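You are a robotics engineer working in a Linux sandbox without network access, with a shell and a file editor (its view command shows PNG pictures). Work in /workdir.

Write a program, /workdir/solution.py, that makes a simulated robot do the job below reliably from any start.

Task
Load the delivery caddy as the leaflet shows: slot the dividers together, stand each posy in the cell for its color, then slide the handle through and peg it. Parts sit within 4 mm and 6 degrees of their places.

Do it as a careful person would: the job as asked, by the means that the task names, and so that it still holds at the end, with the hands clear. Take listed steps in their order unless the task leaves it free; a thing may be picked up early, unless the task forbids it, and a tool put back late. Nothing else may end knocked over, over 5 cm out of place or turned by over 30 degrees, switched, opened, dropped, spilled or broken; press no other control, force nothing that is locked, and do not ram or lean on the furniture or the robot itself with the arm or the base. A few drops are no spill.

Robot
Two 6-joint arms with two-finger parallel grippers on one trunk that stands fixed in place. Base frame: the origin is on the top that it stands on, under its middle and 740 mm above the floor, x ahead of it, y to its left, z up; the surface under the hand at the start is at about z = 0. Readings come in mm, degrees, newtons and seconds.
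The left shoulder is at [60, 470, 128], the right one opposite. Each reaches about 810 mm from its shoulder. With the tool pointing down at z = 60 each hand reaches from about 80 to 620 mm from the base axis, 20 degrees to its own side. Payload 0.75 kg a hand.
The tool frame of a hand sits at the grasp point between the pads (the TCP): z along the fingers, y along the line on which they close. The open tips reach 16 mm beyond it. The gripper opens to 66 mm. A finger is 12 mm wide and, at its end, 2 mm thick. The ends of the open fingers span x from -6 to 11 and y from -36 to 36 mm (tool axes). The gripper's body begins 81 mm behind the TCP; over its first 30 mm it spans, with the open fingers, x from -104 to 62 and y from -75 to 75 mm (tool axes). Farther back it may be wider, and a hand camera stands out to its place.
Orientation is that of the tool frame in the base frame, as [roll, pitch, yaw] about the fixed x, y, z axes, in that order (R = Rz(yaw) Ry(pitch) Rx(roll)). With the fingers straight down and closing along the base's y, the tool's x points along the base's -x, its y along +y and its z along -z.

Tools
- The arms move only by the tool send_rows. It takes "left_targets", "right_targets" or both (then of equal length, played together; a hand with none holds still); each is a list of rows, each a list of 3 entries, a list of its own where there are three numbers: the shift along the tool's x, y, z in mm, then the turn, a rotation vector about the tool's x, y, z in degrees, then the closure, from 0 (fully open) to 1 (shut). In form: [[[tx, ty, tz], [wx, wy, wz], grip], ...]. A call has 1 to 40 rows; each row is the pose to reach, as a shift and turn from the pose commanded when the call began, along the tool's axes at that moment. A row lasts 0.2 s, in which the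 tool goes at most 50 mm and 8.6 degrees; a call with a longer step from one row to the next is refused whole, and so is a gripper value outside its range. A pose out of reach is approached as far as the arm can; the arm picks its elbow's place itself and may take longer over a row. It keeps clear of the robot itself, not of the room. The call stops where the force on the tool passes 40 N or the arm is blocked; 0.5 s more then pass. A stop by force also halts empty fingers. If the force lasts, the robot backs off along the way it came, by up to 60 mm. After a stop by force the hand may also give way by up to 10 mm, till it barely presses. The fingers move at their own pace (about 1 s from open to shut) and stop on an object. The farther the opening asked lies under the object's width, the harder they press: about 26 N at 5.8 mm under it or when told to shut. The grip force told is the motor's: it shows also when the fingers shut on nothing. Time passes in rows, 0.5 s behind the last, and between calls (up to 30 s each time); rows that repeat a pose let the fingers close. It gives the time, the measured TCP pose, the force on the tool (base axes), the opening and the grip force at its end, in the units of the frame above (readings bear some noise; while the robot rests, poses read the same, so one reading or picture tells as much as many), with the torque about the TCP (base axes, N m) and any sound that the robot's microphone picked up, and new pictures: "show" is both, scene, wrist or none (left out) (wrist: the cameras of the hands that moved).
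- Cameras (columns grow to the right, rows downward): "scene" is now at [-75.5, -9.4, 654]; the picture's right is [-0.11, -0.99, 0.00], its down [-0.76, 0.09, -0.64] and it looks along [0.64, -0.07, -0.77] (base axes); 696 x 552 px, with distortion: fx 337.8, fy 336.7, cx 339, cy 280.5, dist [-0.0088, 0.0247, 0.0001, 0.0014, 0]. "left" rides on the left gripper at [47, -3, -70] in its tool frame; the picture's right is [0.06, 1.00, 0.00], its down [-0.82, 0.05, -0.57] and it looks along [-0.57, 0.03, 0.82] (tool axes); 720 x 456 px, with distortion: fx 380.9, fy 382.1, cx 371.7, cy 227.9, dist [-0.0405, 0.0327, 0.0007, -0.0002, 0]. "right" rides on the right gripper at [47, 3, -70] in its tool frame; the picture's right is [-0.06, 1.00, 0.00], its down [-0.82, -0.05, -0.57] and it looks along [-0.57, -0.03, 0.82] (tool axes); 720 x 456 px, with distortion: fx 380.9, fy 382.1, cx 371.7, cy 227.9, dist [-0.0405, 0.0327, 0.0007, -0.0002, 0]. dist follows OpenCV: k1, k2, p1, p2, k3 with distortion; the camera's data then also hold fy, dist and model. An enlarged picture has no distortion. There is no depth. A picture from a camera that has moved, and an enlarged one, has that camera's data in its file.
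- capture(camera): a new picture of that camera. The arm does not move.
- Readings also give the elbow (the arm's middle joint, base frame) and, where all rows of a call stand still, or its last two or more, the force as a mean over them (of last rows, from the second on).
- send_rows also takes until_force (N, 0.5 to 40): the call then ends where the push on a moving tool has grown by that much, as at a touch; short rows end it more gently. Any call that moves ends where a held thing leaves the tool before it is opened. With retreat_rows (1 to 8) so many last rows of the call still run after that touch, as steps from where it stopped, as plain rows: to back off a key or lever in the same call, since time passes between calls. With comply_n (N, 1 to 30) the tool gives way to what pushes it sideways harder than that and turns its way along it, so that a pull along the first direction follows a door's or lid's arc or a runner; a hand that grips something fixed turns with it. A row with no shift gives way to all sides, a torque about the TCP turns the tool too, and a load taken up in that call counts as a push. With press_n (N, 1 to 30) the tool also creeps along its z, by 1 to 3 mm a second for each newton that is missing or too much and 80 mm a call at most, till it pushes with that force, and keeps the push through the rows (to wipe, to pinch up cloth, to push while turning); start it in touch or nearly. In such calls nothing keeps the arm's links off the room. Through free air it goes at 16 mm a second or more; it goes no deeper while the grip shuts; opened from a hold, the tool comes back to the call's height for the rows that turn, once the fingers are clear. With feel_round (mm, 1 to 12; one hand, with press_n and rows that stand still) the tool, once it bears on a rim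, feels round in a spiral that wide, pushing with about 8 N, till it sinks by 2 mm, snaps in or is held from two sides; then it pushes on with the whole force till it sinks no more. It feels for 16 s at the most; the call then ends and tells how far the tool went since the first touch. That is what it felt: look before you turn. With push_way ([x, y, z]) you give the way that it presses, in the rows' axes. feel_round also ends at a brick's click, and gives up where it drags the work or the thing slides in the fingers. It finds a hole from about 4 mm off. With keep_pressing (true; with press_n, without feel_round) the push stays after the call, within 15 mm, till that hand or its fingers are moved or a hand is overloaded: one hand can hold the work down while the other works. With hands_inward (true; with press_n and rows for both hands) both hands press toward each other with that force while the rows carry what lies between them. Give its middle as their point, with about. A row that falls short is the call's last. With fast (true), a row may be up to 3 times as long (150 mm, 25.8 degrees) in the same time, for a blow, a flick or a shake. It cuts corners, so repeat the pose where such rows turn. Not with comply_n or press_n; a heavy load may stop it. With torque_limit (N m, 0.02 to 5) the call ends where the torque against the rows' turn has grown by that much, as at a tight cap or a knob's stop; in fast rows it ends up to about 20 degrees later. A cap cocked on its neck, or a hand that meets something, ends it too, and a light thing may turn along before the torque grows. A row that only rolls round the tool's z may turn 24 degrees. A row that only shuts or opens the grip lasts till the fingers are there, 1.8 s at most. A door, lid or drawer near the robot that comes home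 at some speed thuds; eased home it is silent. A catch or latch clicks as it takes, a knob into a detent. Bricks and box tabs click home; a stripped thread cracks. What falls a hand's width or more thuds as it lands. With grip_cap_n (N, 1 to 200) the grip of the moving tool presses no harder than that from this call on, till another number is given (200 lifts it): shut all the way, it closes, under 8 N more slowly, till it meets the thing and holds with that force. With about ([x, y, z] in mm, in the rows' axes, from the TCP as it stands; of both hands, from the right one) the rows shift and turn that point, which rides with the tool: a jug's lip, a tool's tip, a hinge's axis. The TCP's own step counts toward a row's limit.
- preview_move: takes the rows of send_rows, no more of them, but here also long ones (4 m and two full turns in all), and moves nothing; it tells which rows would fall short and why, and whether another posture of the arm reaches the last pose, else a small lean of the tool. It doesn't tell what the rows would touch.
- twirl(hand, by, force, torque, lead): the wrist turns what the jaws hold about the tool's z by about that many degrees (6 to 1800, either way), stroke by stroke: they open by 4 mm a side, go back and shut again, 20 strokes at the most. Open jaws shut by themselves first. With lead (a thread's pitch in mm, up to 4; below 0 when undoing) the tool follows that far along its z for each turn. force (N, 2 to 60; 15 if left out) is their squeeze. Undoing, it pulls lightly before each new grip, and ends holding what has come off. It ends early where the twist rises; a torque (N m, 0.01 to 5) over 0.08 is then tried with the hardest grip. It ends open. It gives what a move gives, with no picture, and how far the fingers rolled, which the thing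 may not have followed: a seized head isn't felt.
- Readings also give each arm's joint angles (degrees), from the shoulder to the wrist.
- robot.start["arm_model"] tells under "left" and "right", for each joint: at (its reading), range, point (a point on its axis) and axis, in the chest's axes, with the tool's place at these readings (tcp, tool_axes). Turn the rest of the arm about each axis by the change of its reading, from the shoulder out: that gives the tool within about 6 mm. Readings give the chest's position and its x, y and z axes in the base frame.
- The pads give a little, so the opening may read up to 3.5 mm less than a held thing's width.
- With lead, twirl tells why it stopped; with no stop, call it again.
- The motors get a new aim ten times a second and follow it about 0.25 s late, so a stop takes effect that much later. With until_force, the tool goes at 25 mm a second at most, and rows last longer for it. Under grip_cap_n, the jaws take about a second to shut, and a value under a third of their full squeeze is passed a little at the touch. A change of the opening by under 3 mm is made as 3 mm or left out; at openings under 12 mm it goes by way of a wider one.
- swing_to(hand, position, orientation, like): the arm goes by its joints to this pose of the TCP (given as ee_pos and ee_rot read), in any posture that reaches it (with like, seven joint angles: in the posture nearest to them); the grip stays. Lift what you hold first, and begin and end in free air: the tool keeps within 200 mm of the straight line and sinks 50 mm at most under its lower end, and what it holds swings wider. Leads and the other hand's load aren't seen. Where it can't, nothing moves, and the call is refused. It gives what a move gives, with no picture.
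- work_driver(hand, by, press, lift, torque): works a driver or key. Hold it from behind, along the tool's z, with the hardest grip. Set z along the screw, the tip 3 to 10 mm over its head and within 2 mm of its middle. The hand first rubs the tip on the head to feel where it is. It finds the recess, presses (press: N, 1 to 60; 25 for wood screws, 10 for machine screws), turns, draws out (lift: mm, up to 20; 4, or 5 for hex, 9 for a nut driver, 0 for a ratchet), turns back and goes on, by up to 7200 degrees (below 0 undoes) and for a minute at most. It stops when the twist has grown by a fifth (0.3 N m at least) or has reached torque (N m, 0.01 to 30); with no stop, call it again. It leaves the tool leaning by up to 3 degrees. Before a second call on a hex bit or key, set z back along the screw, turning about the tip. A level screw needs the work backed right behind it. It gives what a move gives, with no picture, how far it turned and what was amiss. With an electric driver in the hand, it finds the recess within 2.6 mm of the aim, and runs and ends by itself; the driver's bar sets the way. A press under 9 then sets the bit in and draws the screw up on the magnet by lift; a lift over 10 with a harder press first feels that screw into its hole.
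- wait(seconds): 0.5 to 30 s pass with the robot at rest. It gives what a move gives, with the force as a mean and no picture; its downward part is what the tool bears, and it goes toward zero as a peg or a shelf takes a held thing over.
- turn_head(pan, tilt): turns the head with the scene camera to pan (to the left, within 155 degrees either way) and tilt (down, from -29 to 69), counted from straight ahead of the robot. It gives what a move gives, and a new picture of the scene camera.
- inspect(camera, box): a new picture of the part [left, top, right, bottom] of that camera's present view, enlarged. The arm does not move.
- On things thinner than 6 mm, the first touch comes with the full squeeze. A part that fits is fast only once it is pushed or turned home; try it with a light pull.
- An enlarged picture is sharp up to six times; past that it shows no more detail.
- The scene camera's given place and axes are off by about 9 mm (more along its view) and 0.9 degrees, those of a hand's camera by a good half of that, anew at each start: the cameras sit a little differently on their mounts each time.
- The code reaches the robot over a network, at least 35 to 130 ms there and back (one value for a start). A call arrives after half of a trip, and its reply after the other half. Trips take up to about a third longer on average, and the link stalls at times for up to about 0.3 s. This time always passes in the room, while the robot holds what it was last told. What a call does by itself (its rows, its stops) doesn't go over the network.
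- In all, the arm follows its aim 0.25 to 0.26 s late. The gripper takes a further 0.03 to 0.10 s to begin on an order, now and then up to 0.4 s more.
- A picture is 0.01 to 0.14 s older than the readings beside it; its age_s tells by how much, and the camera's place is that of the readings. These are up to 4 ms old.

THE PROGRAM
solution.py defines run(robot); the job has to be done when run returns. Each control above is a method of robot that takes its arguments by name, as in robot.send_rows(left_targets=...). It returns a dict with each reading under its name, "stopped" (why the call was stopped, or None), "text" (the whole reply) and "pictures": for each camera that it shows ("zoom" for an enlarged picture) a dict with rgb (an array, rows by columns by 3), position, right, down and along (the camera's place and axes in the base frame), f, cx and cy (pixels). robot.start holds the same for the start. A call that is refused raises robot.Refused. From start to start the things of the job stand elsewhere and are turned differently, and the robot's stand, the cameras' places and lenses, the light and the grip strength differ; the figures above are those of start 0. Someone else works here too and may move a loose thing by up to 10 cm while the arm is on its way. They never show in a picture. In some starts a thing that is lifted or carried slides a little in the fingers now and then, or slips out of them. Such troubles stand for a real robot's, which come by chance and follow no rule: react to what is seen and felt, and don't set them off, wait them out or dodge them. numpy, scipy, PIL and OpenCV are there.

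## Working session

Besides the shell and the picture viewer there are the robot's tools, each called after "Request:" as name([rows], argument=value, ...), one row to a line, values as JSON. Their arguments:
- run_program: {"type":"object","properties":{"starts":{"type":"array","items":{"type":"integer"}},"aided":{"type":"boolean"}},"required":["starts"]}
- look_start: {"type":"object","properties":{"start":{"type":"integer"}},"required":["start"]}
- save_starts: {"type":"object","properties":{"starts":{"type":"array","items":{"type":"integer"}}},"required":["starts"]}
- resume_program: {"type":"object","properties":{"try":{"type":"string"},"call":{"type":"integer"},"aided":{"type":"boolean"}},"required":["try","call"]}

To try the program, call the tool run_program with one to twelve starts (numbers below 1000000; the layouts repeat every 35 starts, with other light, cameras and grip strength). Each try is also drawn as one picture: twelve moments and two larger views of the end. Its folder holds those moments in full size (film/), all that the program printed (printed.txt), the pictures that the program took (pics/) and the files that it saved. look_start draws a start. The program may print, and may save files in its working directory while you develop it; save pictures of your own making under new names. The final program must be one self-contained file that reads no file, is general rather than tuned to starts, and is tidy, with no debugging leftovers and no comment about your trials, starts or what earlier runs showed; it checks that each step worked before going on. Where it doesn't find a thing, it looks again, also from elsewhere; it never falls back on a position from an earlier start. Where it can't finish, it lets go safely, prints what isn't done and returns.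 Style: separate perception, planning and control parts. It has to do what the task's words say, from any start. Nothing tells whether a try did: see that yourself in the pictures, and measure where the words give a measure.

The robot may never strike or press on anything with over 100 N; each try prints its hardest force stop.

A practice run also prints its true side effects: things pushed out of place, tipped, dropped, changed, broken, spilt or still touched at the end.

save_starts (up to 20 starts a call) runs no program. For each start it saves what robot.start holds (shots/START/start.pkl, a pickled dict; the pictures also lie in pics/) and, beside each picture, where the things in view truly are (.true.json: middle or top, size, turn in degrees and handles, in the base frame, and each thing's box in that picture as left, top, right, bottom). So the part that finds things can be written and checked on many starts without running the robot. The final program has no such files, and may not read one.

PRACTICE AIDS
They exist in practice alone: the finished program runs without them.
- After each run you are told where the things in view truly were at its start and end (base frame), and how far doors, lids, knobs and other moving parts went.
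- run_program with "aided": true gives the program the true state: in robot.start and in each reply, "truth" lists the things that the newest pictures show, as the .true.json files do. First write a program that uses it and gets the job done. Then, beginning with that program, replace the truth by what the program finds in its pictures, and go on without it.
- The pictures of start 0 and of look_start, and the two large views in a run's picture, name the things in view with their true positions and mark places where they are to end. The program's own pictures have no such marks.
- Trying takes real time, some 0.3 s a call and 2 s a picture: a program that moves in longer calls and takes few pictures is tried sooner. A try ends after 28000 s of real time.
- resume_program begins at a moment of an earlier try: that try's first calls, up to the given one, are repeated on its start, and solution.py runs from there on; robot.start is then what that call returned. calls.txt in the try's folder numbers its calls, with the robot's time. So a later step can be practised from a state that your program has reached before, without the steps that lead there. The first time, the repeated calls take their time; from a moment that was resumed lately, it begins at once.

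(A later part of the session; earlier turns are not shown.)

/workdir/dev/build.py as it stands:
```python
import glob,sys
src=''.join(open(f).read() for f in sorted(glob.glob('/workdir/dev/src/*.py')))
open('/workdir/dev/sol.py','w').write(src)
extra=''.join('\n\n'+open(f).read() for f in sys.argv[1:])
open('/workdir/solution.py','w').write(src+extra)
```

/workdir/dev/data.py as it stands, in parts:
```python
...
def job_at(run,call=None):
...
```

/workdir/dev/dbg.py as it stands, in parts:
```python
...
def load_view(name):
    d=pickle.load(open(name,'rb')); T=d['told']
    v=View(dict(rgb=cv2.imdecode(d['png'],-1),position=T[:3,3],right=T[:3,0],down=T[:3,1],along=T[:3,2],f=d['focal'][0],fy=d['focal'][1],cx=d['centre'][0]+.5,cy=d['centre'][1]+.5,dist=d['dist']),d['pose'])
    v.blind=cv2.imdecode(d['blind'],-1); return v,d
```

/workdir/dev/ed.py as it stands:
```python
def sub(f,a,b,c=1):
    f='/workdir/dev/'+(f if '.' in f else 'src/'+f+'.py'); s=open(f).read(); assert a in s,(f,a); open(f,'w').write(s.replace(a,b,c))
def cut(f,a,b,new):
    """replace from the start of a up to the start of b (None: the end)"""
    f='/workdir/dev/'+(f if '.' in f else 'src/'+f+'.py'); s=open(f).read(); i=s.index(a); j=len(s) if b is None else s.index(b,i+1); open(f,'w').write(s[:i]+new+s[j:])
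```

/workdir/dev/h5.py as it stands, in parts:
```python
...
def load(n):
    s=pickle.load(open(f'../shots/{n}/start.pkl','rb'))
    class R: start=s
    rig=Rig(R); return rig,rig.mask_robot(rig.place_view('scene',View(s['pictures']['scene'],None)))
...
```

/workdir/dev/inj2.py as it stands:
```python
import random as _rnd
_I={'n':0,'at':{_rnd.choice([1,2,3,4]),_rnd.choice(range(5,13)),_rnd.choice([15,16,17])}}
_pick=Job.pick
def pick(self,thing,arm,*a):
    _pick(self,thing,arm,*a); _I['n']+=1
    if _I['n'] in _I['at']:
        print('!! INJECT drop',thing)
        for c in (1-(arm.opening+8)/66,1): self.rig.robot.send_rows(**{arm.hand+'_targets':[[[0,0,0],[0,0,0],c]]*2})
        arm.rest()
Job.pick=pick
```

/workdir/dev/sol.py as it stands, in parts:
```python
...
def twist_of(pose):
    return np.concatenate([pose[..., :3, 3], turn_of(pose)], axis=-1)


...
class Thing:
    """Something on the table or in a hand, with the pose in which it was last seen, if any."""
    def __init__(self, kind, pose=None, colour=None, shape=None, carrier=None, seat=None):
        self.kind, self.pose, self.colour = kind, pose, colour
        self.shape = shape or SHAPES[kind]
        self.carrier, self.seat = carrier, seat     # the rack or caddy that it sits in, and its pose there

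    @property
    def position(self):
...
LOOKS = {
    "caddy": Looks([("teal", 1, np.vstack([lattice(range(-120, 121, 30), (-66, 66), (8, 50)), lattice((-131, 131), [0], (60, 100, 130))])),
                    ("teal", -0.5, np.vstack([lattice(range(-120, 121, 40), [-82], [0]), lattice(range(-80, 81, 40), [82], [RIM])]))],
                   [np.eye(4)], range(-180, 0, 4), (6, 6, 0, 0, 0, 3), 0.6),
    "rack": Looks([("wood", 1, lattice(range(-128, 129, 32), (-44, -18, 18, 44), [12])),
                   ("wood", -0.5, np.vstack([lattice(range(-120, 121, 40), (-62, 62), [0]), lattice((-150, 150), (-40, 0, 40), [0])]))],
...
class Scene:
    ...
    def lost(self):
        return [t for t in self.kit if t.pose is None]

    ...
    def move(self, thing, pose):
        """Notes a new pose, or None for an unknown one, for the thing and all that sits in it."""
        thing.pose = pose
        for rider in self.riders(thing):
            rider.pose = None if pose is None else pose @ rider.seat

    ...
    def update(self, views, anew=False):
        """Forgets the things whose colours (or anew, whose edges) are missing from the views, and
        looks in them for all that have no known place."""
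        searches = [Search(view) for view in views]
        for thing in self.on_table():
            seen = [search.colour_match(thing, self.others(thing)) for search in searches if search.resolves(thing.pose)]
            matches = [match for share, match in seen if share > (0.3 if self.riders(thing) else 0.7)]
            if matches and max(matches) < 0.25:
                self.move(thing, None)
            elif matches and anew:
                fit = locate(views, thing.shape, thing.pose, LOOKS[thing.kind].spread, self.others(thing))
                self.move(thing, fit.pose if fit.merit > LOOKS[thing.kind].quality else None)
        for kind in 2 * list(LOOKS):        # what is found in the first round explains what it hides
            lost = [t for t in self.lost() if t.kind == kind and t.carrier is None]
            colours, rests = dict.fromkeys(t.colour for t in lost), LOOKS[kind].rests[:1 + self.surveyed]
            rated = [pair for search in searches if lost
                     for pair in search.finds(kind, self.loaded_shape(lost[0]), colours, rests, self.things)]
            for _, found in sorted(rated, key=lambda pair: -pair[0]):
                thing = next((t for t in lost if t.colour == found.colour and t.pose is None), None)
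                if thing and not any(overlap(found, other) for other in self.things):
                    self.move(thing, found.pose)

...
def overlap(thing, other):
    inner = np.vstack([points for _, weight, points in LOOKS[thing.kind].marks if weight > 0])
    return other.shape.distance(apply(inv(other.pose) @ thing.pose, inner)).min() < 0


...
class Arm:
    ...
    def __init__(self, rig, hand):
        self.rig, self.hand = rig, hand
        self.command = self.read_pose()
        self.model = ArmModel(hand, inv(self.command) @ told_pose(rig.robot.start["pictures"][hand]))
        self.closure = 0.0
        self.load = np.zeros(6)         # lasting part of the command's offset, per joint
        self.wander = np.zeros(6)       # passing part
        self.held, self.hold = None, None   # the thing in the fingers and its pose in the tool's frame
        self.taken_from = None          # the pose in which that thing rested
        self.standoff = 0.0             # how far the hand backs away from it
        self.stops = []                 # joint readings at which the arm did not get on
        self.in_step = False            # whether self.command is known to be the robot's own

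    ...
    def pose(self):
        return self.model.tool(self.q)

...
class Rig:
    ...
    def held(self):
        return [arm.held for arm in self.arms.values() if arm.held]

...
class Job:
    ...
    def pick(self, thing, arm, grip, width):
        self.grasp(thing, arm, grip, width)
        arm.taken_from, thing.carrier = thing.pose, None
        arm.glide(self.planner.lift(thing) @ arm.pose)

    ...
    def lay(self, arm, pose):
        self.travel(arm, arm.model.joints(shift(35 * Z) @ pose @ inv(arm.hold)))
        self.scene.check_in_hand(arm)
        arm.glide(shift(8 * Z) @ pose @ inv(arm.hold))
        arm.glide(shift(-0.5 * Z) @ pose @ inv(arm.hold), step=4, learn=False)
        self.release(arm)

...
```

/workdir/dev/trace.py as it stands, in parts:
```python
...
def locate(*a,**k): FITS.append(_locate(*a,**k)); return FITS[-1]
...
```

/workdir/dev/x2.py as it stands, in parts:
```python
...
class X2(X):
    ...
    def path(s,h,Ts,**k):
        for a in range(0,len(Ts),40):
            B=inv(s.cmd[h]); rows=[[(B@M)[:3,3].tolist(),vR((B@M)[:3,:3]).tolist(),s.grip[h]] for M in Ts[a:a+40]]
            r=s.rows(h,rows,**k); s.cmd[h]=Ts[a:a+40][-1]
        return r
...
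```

```bash
cd /workdir/dev; cat src/d_vision.py; cat data.py; grep -n "taken_from" -r src dbg.py trace.py mock.py data.py
```

```text
# ======================================================================================
# Perception: pictures, and fitting a shape's edges to them
# ======================================================================================
def told_pose(picture):
    u, _, vt = np.linalg.svd(np.array([picture["right"], picture["down"], picture["along"]]).T)
    pose = shift(picture["position"])
    pose[:3, :3] = u @ vt
    return pose


class View:
    """A picture with its lens and the true pose of its camera."""

    DIRECTIONS = 8

    def __init__(self, picture, pose):
        self.rgb, self.pose, self.told = np.asarray(picture["rgb"]), pose, told_pose(picture)
        self.size = np.array(self.rgb.shape[1::-1])
        self.focal = np.array([picture["f"], picture.get("fy", picture["f"])])
        self.centre = np.array([picture["cx"], picture["cy"]]) - 0.5
        self.dist = np.array(picture.get("dist", np.zeros(5)), float)
        self.log = cv2.GaussianBlur(np.log(self.rgb.astype(np.float32) + 12), (0, 0), 0.8)
        self.blind = np.zeros(self.rgb.shape[:2], np.uint8)     # where the robot is in the picture
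        self.fingers = []       # those that hold a thing, and hide only what is behind them
        self._distances = None

    @property
    def eye(self):
        return self.pose[:3, 3]

    def depth(self, points):
        return (points - self.eye) @ self.pose[:3, 2]

    def project(self, points):
        local = (np.asarray(points, float) - self.eye) @ self.pose[:3, :3]
        x, y = np.moveaxis(local[..., :2] / np.maximum(local[..., 2:], 2), -1, 0)
        r = np.minimum(x * x + y * y, 3)
        k1, k2, p1, p2, k3 = self.dist
        gain = 1 + r * (k1 + r * (k2 + r * k3)) + 2 * p1 * np.clip(y, -2, 2) + 2 * p2 * np.clip(x, -2, 2)
        return np.stack([x * gain + p2 * r, y * gain + p1 * r], -1) * self.focal + self.centre

    def rays(self, pixels):
        seen = (np.asarray(pixels, float).reshape(-1, 1, 2) - self.centre) / self.focal
        straight = cv2.undistortPoints(seen, np.eye(3), self.dist)[:, 0]
        return unit(np.c_[straight, np.ones(len(straight))]) @ self.pose[:3, :3].T

    def on_level(self, pixels, z):
        rays = self.rays(pixels)
        return self.eye + rays * ((z - self.eye[2]) / np.minimum(rays[:, 2:], -1e-3))

    def at(self, image, pixels):
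        u, v = np.moveaxis(np.clip(np.rint(pixels), 0, self.size - 1).astype(int), -1, 0)
        return image[v, u]

    def shows(self, points, others=()):
        """Which points are in the picture, and hidden neither by the robot nor by other things."""
        pixels = self.project(points)
        shown = (self.depth(points) > 15) & ((pixels > 3) & (pixels < self.size - 4)).all(-1)
        shown &= self.at(self.blind, pixels) == 0
        for other in [*others, *self.fingers]:
            corners = other.corners
            near = shown.copy()
            if self.depth(corners).min() > 15:
                box = self.project(corners)
                near &= ((pixels > box.min(0) - 15) & (pixels < box.max(0) + 15)).all(-1)
            if near.any():
                back = inv(other.pose)
                shown[near] = ~other.shape.hides(apply(back, points[near]), apply(back, self.eye), grown=0.4)
        return shown

    def cover(self, corners, rim, mask):
        """Marks in the mask what a convex piece hides, and a rim of pixels round it."""
        depth = self.depth(corners) - 12
        ahead = depth > 0
        if ahead.any():
            cuts = [a + (b - a) * da / (da - db) for a, da in zip(corners[ahead], depth[ahead])
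                    for b, db in zip(corners[~ahead], depth[~ahead])]
            corners = np.vstack([corners[ahead]] + cuts)
            hull = cv2.convexHull(np.clip(self.project(corners), -9000, 9000).astype(np.int32))
            cv2.fillConvexPoly(mask, hull, 1)
            cv2.polylines(mask, [hull], True, 1, max(1, int(2 * rim)))

    def edge_distances(self):
        """For each direction, how far every pixel is from an edge that faces about that way."""
        if self._distances is None:
            smooth = cv2.GaussianBlur(self.log, (0, 0), 0.8)
            gx, gy = cv2.Sobel(smooth, -1, 1, 0), cv2.Sobel(smooth, -1, 0, 1)
            edges = cv2.Canny((gx * 125).astype(np.int16), (gy * 125).astype(np.int16), 14, 26, L2gradient=True) > 0
            doubled = np.arctan2(2 * (gx * gy).sum(2), (gx * gx - gy * gy).sum(2))
            self._distances = np.array([
                cv2.distanceTransform((~(edges & (np.cos(doubled - a) > 0.75))).astype(np.uint8), cv2.DIST_L2, 3)
                for a in np.arange(self.DIRECTIONS, dtype=np.float32) * 2 * np.pi / self.DIRECTIONS])
        return self._distances

    def edge_support(self, pixels, normals, tolerance):
        """From 0 to 1: how near each pixel is to an edge with that normal."""
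        direction = np.rint(np.arctan2(normals[..., 1], normals[..., 0]) / np.pi * self.DIRECTIONS).astype(int)
        u, v = np.moveaxis(np.clip(np.rint(pixels), 0, self.size - 1).astype(int), -1, 0)
        return np.maximum(0, 1 - np.minimum(self.edge_distances()[direction % self.DIRECTIONS, v, u], 999) / tolerance)

    def nearest_edges(self, pixels, normals, span):
        """Offset along each normal to the likeliest edge within the span, and that edge's weight."""
        steps = np.arange(-span - 2, span + 3)
        profile = 0
        for aside in (-1.5, 0, 1.5):
            xy = ((pixels + aside * normals[:, ::-1] * [-1, 1])[:, None] + steps[:, None] * normals[:, None])
            profile = profile + cv2.remap(self.log, xy.astype(np.float32), None, cv2.INTER_LINEAR,
                                          borderMode=cv2.BORDER_REPLICATE) / 3
        slope = norm(profile[:, 2:] - profile[:, :-2], axis=2) / 2
        mid, steps = slope[:, 1:-1], steps[2:-2]
        peaks = (mid >= slope[:, :-2]) & (mid >= slope[:, 2:]) & (mid > 0.022)
        score = peaks * np.minimum(mid, 0.12) * np.exp(-0.5 * (steps / (0.6 * span)) ** 2)
        i, j = np.arange(len(score)), score.argmax(1)
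        a, b, c = slope[i, j], slope[i, j + 1], slope[i, j + 2]
        offset = steps[j] + np.clip(0.5 * (a - c) / np.minimum(a - 2 * b + c, -1e-9), -1, 1)
        return offset, (score[i, j] > 0) * np.minimum(b / 0.08, 1)


class Outline:
    """The edge points of a shape that a view shows, and how they move with a twist about a pivot."""

    def __init__(self, view, shape, pose, pivot, others):
        eye = apply(inv(pose), view.eye)
        points, tangents = shape.edges_from(eye)
        facing = ~shape.hides(points, eye)
        points, tangents = apply(pose, points[facing]), tangents[facing] @ pose[:3, :3].T
        shown = view.shows(points, others)
        self.view, self.share = view, shown.mean() if len(shown) else 0.0
        self.points, tangents = points[shown], tangents[shown]
        self.pixels = view.project(self.points)
        self.normals = unit(view.project(self.points + 0.1 * tangents) - self.pixels)[:, ::-1] * [-1, 1]
        axes, arms = pivot[:3, :3].T, self.points - pivot[:3, 3]
        motions = list(axes) + [np.radians(np.cross(axis, arms)) for axis in axes]
        self.motion = np.stack([view.project(self.points + 0.01 * m) - self.pixels for m in motions], -1) / 0.01


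class Fit:
    """A pose found in pictures: the share of shown edge points that lie on edges, their number,
    the share of the outline in sight, and the information on a twist about the pivot."""

    def __init__(self, pose, quality=0.0, count=0, share=0.0, information=None):
        self.pose, self.quality, self.count, self.share, self.information = pose, quality, count, share, information

    @property
    def merit(self):
        return self.quality * self.count / (self.count + 10)

    def good(self, quality=0.6, count=30):
        return self.quality >= quality and self.count >= count


def likely_twists(outlines, spread, how_many=3):
    """A coarse-to-fine random search for the twists that bring the outlines onto edges."""
    random = np.random.default_rng(0)
    picks = [(o, slice(None, None, max(1, len(o.pixels) * len(outlines) // 220))) for o in outlines]
    motion = np.vstack([o.motion[pick] for o, pick in picks])
    effect = np.einsum("nij,nik->jk", motion, motion) / len(motion)
    step = 1.3 * np.sqrt(np.diag(effect) @ spread ** 2)
    best = np.zeros((1, 6))
    for level in itertools.count():
        scatter = np.linalg.cholesky(inv(np.diag((1.3 * spread) ** -2.0) + (level > 0) * 2 * effect / step ** 2))
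        tried = np.vstack([best, best[random.integers(len(best), size=1200)] + random.normal(size=(1200, 6)) @ scatter.T])
        tolerance = max(2.5, 0.6 * step)
        score = sum(o.view.edge_support(o.pixels[pick] + np.tensordot(tried, o.motion[pick], (1, 2)),
                                        o.normals[pick], tolerance).sum(1) for o, pick in picks) / len(motion)
        tried = tried[np.argsort(0.004 * ((tried / spread) ** 2).sum(1) - score)[:200]]
        best = []
        while len(tried) and len(best) < 6:
            best.append(tried[0])
            apart = tried - tried[0]
            tried = tried[((apart @ effect) * apart).sum(1) > max(3.0, 0.3 * step) ** 2]
        best = np.array(best)
        if step < 3.5:
            return best[:how_many]
        step *= 0.55


def refine(views, shape, pose, spread, pivot, others, offset, spans=(5, 4, 3, 2)):
    """Robust Gauss-Newton steps from the pose twisted by the offset."""
    carried, prior = inv(pivot) @ pose, np.diag(spread ** -2.0)
    for span in spans:
        moved = pivot @ twist(offset)
        outlines = [o for o in (Outline(v, shape, moved @ carried, moved, others) for v in views) if len(o.pixels)]
        if not outlines:
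            return Fit(pose)
        found = [o.view.nearest_edges(o.pixels, o.normals, span) for o in outlines]
        gap, strength = (np.concatenate(part) for part in zip(*found))
        slopes = np.vstack([np.einsum("ni,nij->nj", o.normals, o.motion) for o in outlines])
        change = np.zeros(6)
        for _ in range(5):
            weight = 0.3 * strength / (1 + ((gap - slopes @ change) / (0.35 * span)) ** 2) ** 2
            information = slopes.T @ (slopes * weight[:, None])
            change = np.linalg.solve(information + prior, slopes.T @ (weight * gap) - prior @ offset)
        offset = twist_of(twist(offset) @ twist(change))
    on_edge = (strength > 0) & (np.abs(gap - slopes @ change) < 1.3)
    return Fit(pivot @ twist(offset) @ carried, on_edge.mean(), int(on_edge.sum()),
               max(o.share for o in outlines), information + prior)


def locate(views, shape, pose, spread, others=(), pivot=None):
    """Finds the shape near the pose. The spread is that of a twist about the pivot, which unless
    given has the world's axes and lies at the shape's origin."""
    spread = np.maximum(np.array(spread, float), 1e-3)
    pivot = shift(pose[:3, 3]) if pivot is None else pivot
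    outlines = [o for o in (Outline(v, shape, pose, pivot, others) for v in views) if len(o.pixels) > 8]
    if not outlines:
        return Fit(pose)
    fits = [refine(views, shape, pose, spread, pivot, others, t) for t in likely_twists(outlines, spread)]

    def rating(fit):
        away = twist_of(inv(pivot) @ fit.pose @ inv(pose) @ pivot) / spread
        return fit.merit - 0.004 * away @ away
    return max(fits, key=rating)
import sys; sys.path.insert(0,'/workdir')
from solution import *
import glob,json,os
def things_of(tr):
    cols=iter(FRONT_ROW+BACK_ROW)
    T=[Thing(KIND[t['name']],truth_pose(t),next(cols) if t['name']=='table posy' else None) for t in tr]
    return T+[Thing('rack',T[1].pose@shift(0,-36,-6))]
from PIL import Image
def pic(f):
    d=json.load(open(f.replace('.png','.json'))); d['rgb']=np.array(Image.open(f).convert('RGB')); return d
def job_at(run,call=None):
    S,field=pickle.load(open(f'/workdir/runs/{run}/states.pkl','rb')); d=S[min(S) if call is None else max(k for k in S if k<=call)]
    class R: start=pickle.load(open(f'/workdir/shots/{int(run.split("start")[1])%35}/start.pkl','rb'))
    job=Job(R); sc=job.scene
    for t,(p,s,c) in zip(sc.kit,d['kit']): t.pose,t.seat,t.carrier=p,s,None if c is None else sc.kit[c]
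    job.placed={k:sc.kit[i] for k,i in d['placed'].items()}; job.rig.scene_mount=d['mount']; sc.clutter.field=field.astype(float); sc.surveyed=True
    for a,e in zip(job.arms,d['arms']):
        e=dict(e); a.model.nominal_camera=e.pop('cam'); a.model.set_errors(e.pop('errors')); h=e.pop('held'); a.held=None if h is None else sc.kit[h]; a.__dict__.update(e)
        r=job.rig.readings; r[a.hand+'_ee_pos']=a.command[:3,3]; r[a.hand+'_ee_rot']=Rotation.from_matrix(a.command[:3,:3]).as_euler('xyz',degrees=True); r[a.hand+'_joint angles']=np.insert(a.model.solve(a.command),2,0)
    return job
def panos(pat='*'):
    for f in sorted(glob.glob(f'/workdir/runs/{pat}/pano.pkl')):
        v,d=load_view(f); n=int(f.split('start')[1].split('/')[0])
        tr=json.load(open(f'/workdir/shots/{n%35}/pics/000_scene.true.json'))['things']
        yield n,v,things_of(tr)
def shots(ns=range(35)):
    for n in ns:
        s=pickle.load(open(f'/workdir/shots/{n}/start.pkl','rb'))
        class R: start=s
        rig=Rig(R); v=rig.mask_robot(rig.place_view('scene',View(s['pictures']['scene'],None)))
        yield n,v,things_of(json.load(open(f'/workdir/shots/{n}/pics/000_scene.true.json'))['things'])
src/h_control.py:24:        self.taken_from = None          # the pose in which that thing rested
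src/i_job.py:113:        arm.taken_from, thing.carrier = thing.pose, None
src/i_job.py:132:        pick.arm.taken_from = arm.taken_from
src/i_job.py:261:                self.lay(arm, arm.taken_from)
trace.py:55:      arms=[dict(errors=a.model.errors,cam=a.model.nominal_camera,held=a.held and s.scene.kit.index(a.held),**{k:getattr(a,k) for k in 'command closure load wander hold taken_from in_step'.split()}) for a in s.arms])
```

```bash
cd /workdir/dev; cat dbg.py trace.py; grep -n -A8 "INJECT" ../runs/023*/out.txt | cut -c1-170 | head -70
```

```text
import sys,pickle,time,traceback
np.set_printoptions(precision=2,suppress=True,linewidth=200)
_n=[0]
def overlay(views,shape,pose,others=(),tag=''):
    ims=[]
    for v in views:
        im=cv2.convertScaleAbs(v.rgb,alpha=min(2.5,115/v.rgb[v.blind==0].mean()) if (v.blind==0).any() else 1)[...,::-1].copy(); o=Outline(v,shape,pose,pose,others)
        im[cv2.morphologyEx(v.blind,cv2.MORPH_GRADIENT,np.ones((2,2)))>0]=(255,0,255)
        for p in np.rint(o.pixels).astype(int): im[p[1]:p[1]+2,p[0]:p[0]+2]=(0,255,0)
        ims.append(im)
    H=max(i.shape[0] for i in ims)
    _n[0]+=1; cv2.imwrite(f'o{_n[0]:03d}_{tag}.jpg',np.hstack([np.pad(i,((0,H-i.shape[0]),(0,0),(0,0))) for i in ims])); return _n[0]
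KIND={'delivery caddy':'caddy','handle bar':'bar','handle peg':'peg','table posy':'posy','long divider':'long divider','short divider':'short divider'}
def truth_pose(t):
    k=KIND[t['name']]; yaw=t['yaw']; c=t['centre']
    if k=='caddy' and yaw>0: yaw-=180
    if k=='peg': return flat_pose(c[0],c[1],yaw+90,8)@turn(Y*-90)@shift(0,0,3)
    return flat_pose(c[0],c[1],yaw,{'bar':9,'long divider':6,'short divider':6}.get(k,0))
def jmove(arm,pose):
    q0,q1=arm.q,arm.model.joints(pose); arm.travel([q0+np.outer(np.linspace(0,1,50),q1-q0)])
def say(a,t=''):
    r=a.rig.readings; h=a.hand; print(t,r['time_s'],h,a.pose[:3,3].round(1),'F',r[h+'_wrist_force'],'o',r[h+'_opening'],r[h+'_grasp_force'],r['stopped'] or '',r.get('sound',''))
def save_view(v,name,**k):
    pickle.dump(dict(png=cv2.imencode('.png',v.rgb)[1],blind=cv2.imencode('.png',v.blind)[1],pose=v.pose,told=v.told,focal=v.focal,centre=v.centre,dist=v.dist,**k),open(name,'wb'))
def load_view(name):
    d=pickle.load(open(name,'rb')); T=d['told']
    v=View(dict(rgb=cv2.imdecode(d['png'],-1),position=T[:3,3],right=T[:3,0],down=T[:3,1],along=T[:3,2],f=d['focal'][0],fy=d['focal'][1],cx=d['centre'][0]+.5,cy=d['centre'][1]+.5,dist=d['dist']),d['pose'])
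    v.blind=cv2.imdecode(d['blind'],-1); return v,d
LOG=[]; TRUTHS=[]
def wrap(cls,name,before=None,after=None):
    f=getattr(cls,name)
    def g(self,*a,**k):
        b=before(self,*a,**k) if before else None
        r=f(self,*a,**k)
        if after: after(self,r,b,*a,**k)
        return r
    setattr(cls,name,g)
TR={'t':None,'calls':0,'pics':0}
def _call(self,r,b,name,**k):
    TR['calls']+=1; TR['pics']+=len(r.get('pictures') or {})
    if r.get('truth'): TR['t']=r['truth']; TRUTHS.append((TR['calls'],r.get('time_s'),r['truth'],[self.readings[h+'_ee_pos'] for h in HANDS]))
    if r.get('stopped') or 'out of reach' in r.get('text',''): print('   TEXT',r['text'][:400].replace('\n',' | '))
    if r.get('stopped') or r.get('sound') or 'sound' in r.get('text','') : print('   !! call',TR['calls'],name,r.get('stopped'),'|',[l for l in r['text'].split('\n') if 'sound' in l or 'heard' in l])
wrap(Rig,'call',after=_call)
def true_of(thing): return ''
_find=Scene.find
FITS=[]; _locate=locate
def locate(*a,**k): FITS.append(_locate(*a,**k)); return FITS[-1]
def find(self,views,thing,spread,pivot=None,*a,**k):
    t0=time.time(); P=thing.pose
    FITS.clear()
    if not _find(self,views,thing,spread,pivot,*a,**k):
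        if k.get('tries')!=[(1,0)]: print('   NOT FOUND',thing,[(round(float(f.quality),2),f.count) for f in FITS],'call',TR['calls'],'o',overlay(views,thing.shape,P,self.others(thing),'lost'),true_of(thing))
        return False
    f=next(f for f in FITS if f.pose is thing.pose)
    if thing.kind=='caddy': TR['cq']=min(TR.get('cq',(1,0)),(round(float(f.quality),2),f.count))
    pv=shift(P[:3,3]) if pivot is None else pivot; d=twist_of(inv(pv)@f.pose@inv(P)@pv)
    if thing.kind!='caddy' or norm(d)>1:
        print(f'   find {thing} q{f.quality:.2f} n{f.count} d',d.round(1),true_of(Thing(thing.kind,f.pose)),'o',overlay(views,thing.shape,f.pose,self.others(thing),thing.kind[:4]))
    return True
Scene.find=find
def _plan(self,r,t0,thing,ways,*a):
    m=r[1]; print(f'  plan {thing} {thing.position.round(0)} {r[0]:.1f}',type(m).__name__,m and m.arm.hand,f'lean {angle_between(m.grip[:3,2],-Z):.0f} at {m.grip[0,3]:.0f}' if isinstance(m,Pick) else '',f'({time.time()-t0:.1f}s) call',TR['calls'])
wrap(Planner,'next_move',lambda *a:time.time(),_plan)
wrap(Arm,'set_opening',after=lambda s,r,b,o,**k:o==0 and say(s,'   grip'))
def _fb(self,path,*a,**k): return self.q,self.load.copy(),self.wander.copy()
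wrap(Arm,'follow',_fb,lambda s,r,b,path,rest=0,learn=True:LOG.append((s.hand,*b,np.array(path),s.q,learn,str(s.held))))
def note(self,r,b,arm,stage,way):
    r=self.rig.readings; h=arm.hand
    print('   stage',twist_of(inv(self.scene.caddy.pose@stage.pose)@arm.held.pose).round(1),'F',r[h+'_wrist_force'],'o',r[h+'_opening'])
wrap(Job,'advance',after=note)
wrap(Arm,'wiggle',lambda s,p,w,r:print('   WIGGLE',s.held,r,'lag',round((p-s.pose)[:3,3]@w,1),'call',TR['calls']))
wrap(Job,'place',lambda s,st:print('==',st.name,'t',s.rig.readings['time_s'],'real',round(time.time()-TR['t0']),'call',TR['calls']))
wrap(Job,'recover',lambda s,thoroughly:print('   RECOVER',thoroughly,'call',TR['calls']))
wrap(Scene,'check_seat',after=lambda s,r,b,v,t,st:print('   seat',st.name,r,(inv(st.seat)@t.seat)[:3,3].round(1)))
wrap(Calibration,'add',after=lambda s,r,b,*a:len(s.sightings)==7 and print('calib',s.model.errors.round(1),norm(s.misfits(),axis=1).round(1)))
def _upd(s,r,b,views,anew=False):
    for view in views: TR['u']=TR.get('u',0)+1; TR['u']<40 and save_view(view,'pano.pkl' if TR['u']==1 else f"view{TR['u']}.pkl",truth=TR['t'])
    print('   update',TR['u'],'lost',[str(t) for t in s.kit if t.pose is None],'moved',[(str(t),t.position.round(0).tolist()) for t,p in zip(s.kit,b) if TR['u']>1 and t.pose is not None and (p is None or norm(p[:3,3]-t.position)>6)])
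wrap(Scene,'update',lambda s,*a,**k:[t.pose for t in s.kit],_upd)
def _state(s,*a):
    d=dict(kit=[(t.pose,t.seat,t.carrier and s.scene.kit.index(t.carrier)) for t in s.scene.kit],placed={k:s.scene.kit.index(t) for k,t in s.placed.items()},mount=s.rig.scene_mount,
      arms=[dict(errors=a.model.errors,cam=a.model.nominal_camera,held=a.held and s.scene.kit.index(a.held),**{k:getattr(a,k) for k in 'command closure load wander hold taken_from in_step'.split()}) for a in s.arms])
    STATES[TR['calls']]=d; pickle.dump((STATES,s.scene.clutter.field.astype(np.float16)),open('states.pkl','wb'))
STATES={}
_init=Job.__init__
def init(s,robot): _init(s,robot); TR['job']=s
Job.__init__=init
wrap(Planner,'next_move',lambda *a:TR.get('live') and _state(TR['job']))
wrap(Job,'recover',lambda s,thoroughly:_state(s))
def restore(job,folder,call):
    S,field=pickle.load(open(f'/workdir/runs/{folder}/states.pkl','rb')); d=S[call]; sc=job.scene
    for t,(p,s,c) in zip(sc.kit,d['kit']): t.pose,t.seat,t.carrier=p,s,None if c is None else sc.kit[c]
    job.placed={k:sc.kit[i] for k,i in d['placed'].items()}; job.rig.scene_mount=d['mount']; sc.clutter.field=field.astype(float); sc.surveyed=True
    for a,e in zip(job.arms,d['arms']):
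        e=dict(e); a.model.nominal_camera=e.pop('cam'); a.model.set_errors(e.pop('errors')); h=e.pop('held'); a.held=None if h is None else sc.kit[h]; a.__dict__.update(e)
_run=run
def run(robot):
    out=sys.stdout; sys.stdout=open('out.txt','w',buffering=1); TR['t0']=time.time(); TR['live']=1
    try: _run(robot)
    except Exception: traceback.print_exc(file=sys.stdout)
    pickle.dump(LOG,open('log.pkl','wb')); pickle.dump(TRUTHS,open('truths.pkl','wb')); print('done',TR['calls'],TR['pics'],round(time.time()-TR['t0']),TR.get('cq'))
    sys.stdout=out; L=open('out.txt').read().split('\n'); print(sum('Setback:' in l for l in L),'setbacks;',L[-3][:100],L[-2])
def truth_things(tr):
    cols=iter(FRONT_ROW+BACK_ROW)
    T=[Thing(KIND[t['name']],truth_pose(t),next(cols) if t['name']=='table posy' else None) for t in tr]
    return T+[Thing('rack',T[1].pose@shift(0,-36,-6))]
../runs/023_start272/out.txt:9:!! INJECT drop long divider
../runs/023_start272/out.txt-10-Setback: the long divider slipped out of the left hand.
../runs/023_start272/out.txt-11-   RECOVER False call 68
../runs/023_start272/out.txt-12-   update 4 lost ['long divider'] moved []
../runs/023_start272/out.txt-13-   update 5 lost ['long divider'] moved []
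../runs/023_start272/out.txt-14-== the long divider t 167.1 real 190 call 87
../runs/023_start272/out.txt-15-   update 6 lost ['long divider'] moved []
../runs/023_start272/out.txt-16-   update 7 lost ['long divider'] moved []
../runs/023_start272/out.txt-17-   update 8 lost ['long divider'] moved []
--
../runs/023_start276/out.txt:64:!! INJECT drop short divider
../runs/023_start276/out.txt-65-Setback: the short divider slipped out of the left hand.
../runs/023_start276/out.txt-66-   RECOVER False call 162
../runs/023_start276/out.txt-67-   update 4 lost ['short divider'] moved []
../runs/023_start276/out.txt-68-   update 5 lost ['white posy', 'short divider'] moved []
../runs/023_start276/out.txt-69-== the left short divider t 259.5 real 329 call 181
../runs/023_start276/out.txt-70-   update 6 lost ['white posy', 'short divider'] moved []
../runs/023_start276/out.txt-71-   update 7 lost ['yellow posy', 'white posy', 'short divider'] moved []
../runs/023_start276/out.txt-72-   update 8 lost ['yellow posy', 'white posy', 'short divider'] moved []
--
../runs/023_start280/out.txt:64:!! INJECT drop short divider
../runs/023_start280/out.txt-65-Setback: the short divider slipped out of the left hand.
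../runs/023_start280/out.txt-66-   RECOVER False call 175
../runs/023_start280/out.txt-67-   update 4 lost ['yellow posy', 'short divider'] moved []
../runs/023_start280/out.txt-68-   update 5 lost ['short divider'] moved [('yellow posy', [103.0, -315.0, -0.0])]
../runs/023_start280/out.txt-69-== the left short divider t 283.6 real 320 call 194
../runs/023_start280/out.txt-70-   update 6 lost ['short divider'] moved []
../runs/023_start280/out.txt-71-   update 7 lost ['short divider'] moved []
../runs/023_start280/out.txt-72-   update 8 lost ['short divider'] moved []
--
../runs/023_start283/out.txt:9:!! INJECT drop long divider
../runs/023_start283/out.txt-10-Setback: the long divider slipped out of the left hand.
../runs/023_start283/out.txt-11-   RECOVER False call 68
../runs/023_start283/out.txt-12-   update 4 lost ['pink posy', 'long divider'] moved [('peg', [433.0, 270.0, 8.0])]
../runs/023_start283/out.txt-13-   update 5 lost ['long divider'] moved [('pink posy', [190.0, -182.0, -0.0])]
../runs/023_start283/out.txt-14-== the long divider t 168.9 real 204 call 87
../runs/023_start283/out.txt-15-   update 6 lost ['pink posy', 'long divider'] moved []
../runs/023_start283/out.txt-16-   update 7 lost ['yellow posy', 'pink posy', 'long divider'] moved []
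../runs/023_start283/out.txt-17-   update 8 lost ['yellow posy', 'pink posy', 'long divider'] moved []
--
../runs/023_start291/out.txt:27:!! INJECT drop short divider
../runs/023_start291/out.txt-28-Setback: the short divider slipped out of the left hand.
../runs/023_start291/out.txt-29-   RECOVER False call 100
../runs/023_start291/out.txt-30-   update 4 lost ['short divider'] moved []
../runs/023_start291/out.txt-31-   update 5 lost ['short divider'] moved []
../runs/023_start291/out.txt-32-== the right short divider t 196.9 real 237 call 119
../runs/023_start291/out.txt-33-  plan short divider [521. 424.   7.] 1.0 Pick left lean 15 at -36 (0.2s) call 119
../runs/023_start291/out.txt-34-  plan short divider [450. 383.   7.] 0.9 Pick left lean 15 at -36 (0.1s) call 119
../runs/023_start291/out.txt-35-   find short divider q0.93 n237 d [-0.6 -0.8 -0.4 -0.  -0.   0. ]  o 9
--
../runs/023_start302/out.txt:9:!! INJECT drop long divider
../runs/023_start302/out.txt-10-Setback: the long divider slipped out of the left hand.
../runs/023_start302/out.txt-11-   RECOVER False call 69
../runs/023_start302/out.txt-12-   update 4 lost ['long divider'] moved [('peg', [459.0, 199.0, 8.0])]
../runs/023_start302/out.txt-13-   update 5 lost ['long divider'] moved []
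../runs/023_start302/out.txt-14-== the long divider t 172.8 real 179 call 88
../runs/023_start302/out.txt-15-   update 6 lost ['long divider'] moved []
../runs/023_start302/out.txt-16-   update 7 lost ['long divider'] moved []
../runs/023_start302/out.txt-17-   update 8 lost ['long divider'] moved []
```

```bash
cd /workdir/dev; cat > _e.py <<'EOF'
from ed import *
sub('h_control','''        self.taken_from = None          # the pose in which that thing rested
''','')
sub('h_control','''# how far the hand backs away from it''','''# how far the hand backs away from that thing''')
sub('b_kit','''# the rack or caddy that it sits in, and its pose there
''','''# the rack or caddy that it sits in, and its pose there
        self.taken_from = None                      # the pose in which it rested when it was last picked up
''')
sub('i_job','arm.taken_from, thing.carrier = thing.pose, None','thing.taken_from, thing.carrier = thing.pose, None')
sub('i_job','''        pick.arm.taken_from = arm.taken_from
''','')
sub('i_job','self.lay(arm, arm.taken_from)','self.lay(arm, arm.held.taken_from)')
sub('trace.py','hold taken_from in_step','hold in_step')
sub('f_scene','''        for kind in 2 * list(LOOKS):        # what''','''        for thing in self.lost():           # what slips out as it is lifted falls back into its place
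            if thing.taken_from is not None:
                fit = locate(views, thing.shape, thing.taken_from, (6, 6, 1.5, 2.5, 2.5, 2), self.things)
                if fit.merit > 0.7 and not any(overlap(Thing(thing.kind, fit.pose), other) for other in self.things):
                    self.move(thing, fit.pose)
        for kind in 2 * list(LOOKS):        # what''')
EOF
python3 _e.py; python3 build.py dbg.py; cat > _t.py <<'EOF'
from data import *
for run in sorted(glob.glob('/workdir/runs/023*')):
    r=os.path.basename(run); S,_=pickle.load(open(run+'/states.pkl','rb'))
    ks=sorted(S); k=next(k for k in ks if any(p is None for p,s,c in S[k]['kit'][14:]))
    job=job_at(r,k); sc=job.scene; i=next(i for i in range(14,18) if sc.kit[i].pose is None); t=sc.kit[i]
    P=S[ks[ks.index(k)-1]]['kit'][i][0]
    for vs in ((2,3,4),(5,)):
        views=[load_view(f'{run}/view{n}.pkl')[0] for n in vs]
        f=locate(views,t.shape,P,(6,6,1.5,2.5,2.5,2),sc.things)
        print(r,t,vs,round(f.merit,2),f.count,round(f.share,2),twist_of(inv(P)@f.pose).round(1),[str(o) for o in sc.things if overlap(Thing(t.kind,f.pose),o)])
EOF
python3 _t.py
```

```text
023_start272 long divider (2, 3, 4) 0.89 759 0.72 [ 4.4  0.3 -1.9  2.5 -0.2 -0.1] []
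023_start272 long divider (5,) 0.94 359 0.73 [ 2.2 -1.1  0.1  2.   0.3  0.2] []
023_start276 short divider (2, 3, 4) 0.92 487 0.68 [ 5.7  0.5 -1.  -1.2  0.3 -0.2] []
023_start276 short divider (5,) 0.91 188 0.72 [ 5.   0.9  0.3 -0.2  0.7  0.2] []
023_start280 short divider (2, 3, 4) 0.8 443 0.7 [ 5.   6.4 -1.6  2.8 -0.3 -0.1] ['rack']
023_start280 short divider (5,) 0.9 188 0.72 [ 0.7  1.7  0.1 -2.1 -0.1 -0.1] []
023_start283 long divider (2, 3, 4) 0.91 814 0.73 [-1.1  5.4 -1.   0.5 -0.1 -0. ] ['rack']
023_start283 long divider (5,) 0.89 363 0.74 [-1.7  2.2 -0.2 -3.1 -0.1 -0. ] []
023_start291 short divider (2, 3, 4) 0.81 391 0.75 [-2.5 -1.1  0.2 -1.9 -0.  -0.2] []
023_start291 short divider (5,) 0.91 201 0.74 [ 1.3  2.   0.1 -3.1  0.2  0. ] []
023_start302 long divider (2, 3, 4) 0.77 633 0.72 [-1.5  0.5 -0.7 -5.9 -0.2 -0.2] []
023_start302 long divider (5,) 0.9 346 0.73 [-1.4  2.3 -0.2 -3.1 -0.2 -0.2] ['rack']
```

```bash
cd /workdir/dev; grep -n "taken_from" -r src trace.py; cat > _t.py <<'EOF'
from data import *
# how well does a divider fit at its old place when it is NOT there?
for run in sorted(glob.glob('/workdir/runs/023*')):
    r=os.path.basename(run); S,_=pickle.load(open(run+'/states.pkl','rb'))
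    ks=sorted(S); k=next(k for k in ks if any(p is None for p,s,c in S[k]['kit'][14:]))
    job=job_at(r,k); sc=job.scene
    for i in range(14,18):
        if sc.kit[i].carrier is sc.caddy:
            t=sc.kit[i]; P=S[ks[0]]['kit'][i][0]
            for vs in ((2,3,4),(5,)):
                views=[load_view(f'{run}/view{n}.pkl')[0] for n in vs]
                f=locate(views,t.shape,P,(6,6,1.5,2.5,2.5,2),sc.things)
                print(r,t,vs,round(f.merit,2),f.count,round(f.share,2),twist_of(inv(P)@f.pose).round(1))
EOF
python3 _t.py
```

```text
src/b_kit.py:117:        self.taken_from = None                      # the pose in which it rested when it was last picked up
src/f_scene.py:87:            if thing.taken_from is not None:
src/f_scene.py:88:                fit = locate(views, thing.shape, thing.taken_from, (6, 6, 1.5, 2.5, 2.5, 2), self.things)
src/i_job.py:113:        thing.taken_from, thing.carrier = thing.pose, None
src/i_job.py:260:                self.lay(arm, arm.held.taken_from)
023_start276 long divider (2, 3, 4) 0.43 376 0.75 [-1.2  3.2  2.7 10.5 -0.6 -0.7]
023_start276 long divider (5,) 0.66 261 0.75 [-11.4 -11.8  -0.8   3.6  -0.8  -0.5]
023_start276 short divider (2, 3, 4) 0.64 238 0.74 [ -2.  -11.   -1.3   1.8  -3.3  -1.4]
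023_start276 short divider (5,) 0.69 151 0.75 [ -4.4 -10.6  -0.5   2.4  -0.3  -0.5]
023_start276 short divider (2, 3, 4) 0.7 223 0.68 [ -0.7 -10.4  -0.4   1.1   0.1  -0. ]
023_start276 short divider (5,) 0.7 144 0.69 [ -0.8 -10.   -0.2   1.5   0.2  -0.2]
023_start280 long divider (2, 3, 4) 0.42 335 0.71 [-8.5 -6.   2.   0.1 -0.9 -0.8]
023_start280 long divider (5,) 0.69 266 0.72 [  1.1 -13.8  -0.3   2.8   0.8   0.5]
023_start280 short divider (2, 3, 4) 0.62 223 0.74 [ -6.  -11.3  -0.8   3.3  -1.2  -0.7]
023_start280 short divider (5,) 0.73 160 0.75 [ -6.4 -11.5  -0.4   3.2  -1.3  -0.7]
023_start280 short divider (2, 3, 4) 0.7 261 0.73 [ -6.1 -10.6  -2.    1.    3.7   1.6]
023_start280 short divider (5,) 0.75 151 0.69 [ -4.6 -10.9  -0.4   1.6  -0.6  -0.4]
023_start291 long divider (2, 3, 4) 0.55 553 0.71 [ -2.4 -15.8  -0.7   4.9   1.3   0.7]
023_start291 long divider (5,) 0.7 262 0.7 [  2.9 -16.8  -0.4   3.8   1.4   0.9]
```

```bash
cd /workdir/dev; cat > _e.py <<'EOF'
from ed import *
sub('f_scene','''                if fit.merit > 0.7 and not any(overlap(Thing(thing.kind, fit.pose), other) for other in self.things):
''','''                if fit.merit > 0.82 and all(norm(t.position - fit.pose[:3, 3]) > 20 for t in self.things if t.kind == thing.kind):
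''')
EOF
python3 _e.py; sed -n 72,102p src/f_scene.py; python3 build.py dbg.py trace.py inj2.py; python3 -c "
for l in (31,3,22,10,17,26): print(l,[s for s in range(303,340) if s%35==l])"
```

```text
        self.rig.place_view("scene", view)

    def update(self, views, anew=False):
        """Forgets the things whose colours (or anew, whose edges) are missing from the views, and
        looks in them for all that have no known place."""
        searches = [Search(view) for view in views]
        for thing in self.on_table():
            seen = [search.colour_match(thing, self.others(thing)) for search in searches if search.resolves(thing.pose)]
            matches = [match for share, match in seen if share > (0.3 if self.riders(thing) else 0.7)]
            if matches and max(matches) < 0.25:
                self.move(thing, None)
            elif matches and anew:
                fit = locate(views, thing.shape, thing.pose, LOOKS[thing.kind].spread, self.others(thing))
                self.move(thing, fit.pose if fit.merit > LOOKS[thing.kind].quality else None)
        for thing in self.lost():           # what slips out as it is lifted falls back into its place
            if thing.taken_from is not None:
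                fit = locate(views, thing.shape, thing.taken_from, (6, 6, 1.5, 2.5, 2.5, 2), self.things)
                if fit.merit > 0.82 and all(norm(t.position - fit.pose[:3, 3]) > 20 for t in self.things if t.kind == thing.kind):
                    self.move(thing, fit.pose)
        for kind in 2 * list(LOOKS):        # what is found in the first round explains what it hides
            lost = [t for t in self.lost() if t.kind == kind and t.carrier is None]
            colours, rests = dict.fromkeys(t.colour for t in lost), LOOKS[kind].rests[:1 + self.surveyed]
            rated = [pair for search in searches if lost
                     for pair in search.finds(kind, self.loaded_shape(lost[0]), colours, rests, self.things)]
            for _, found in sorted(rated, key=lambda pair: -pair[0]):
                thing = next((t for t in lost if t.colour == found.colour and t.pose is None), None)
                if thing and not any(overlap(found, other) for other in self.things):
                    self.move(thing, found.pose)

    def survey(self):
        """Takes in the whole table; the arms have to be out of the way."""
31 [311]
3 [318]
22 [337]
10 [325]
17 [332]
26 [306]
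```

```bash
cd /workdir/dev; cat > _e.py <<'EOF'
from ed import *
sub('f_scene','''            if thing.taken_from is not None:
''','''            if thing.carrier is None and thing.taken_from is not None:
''')
EOF
python3 _e.py; python3 build.py dbg.py trace.py inj2.py
```

```text
(no output)
```

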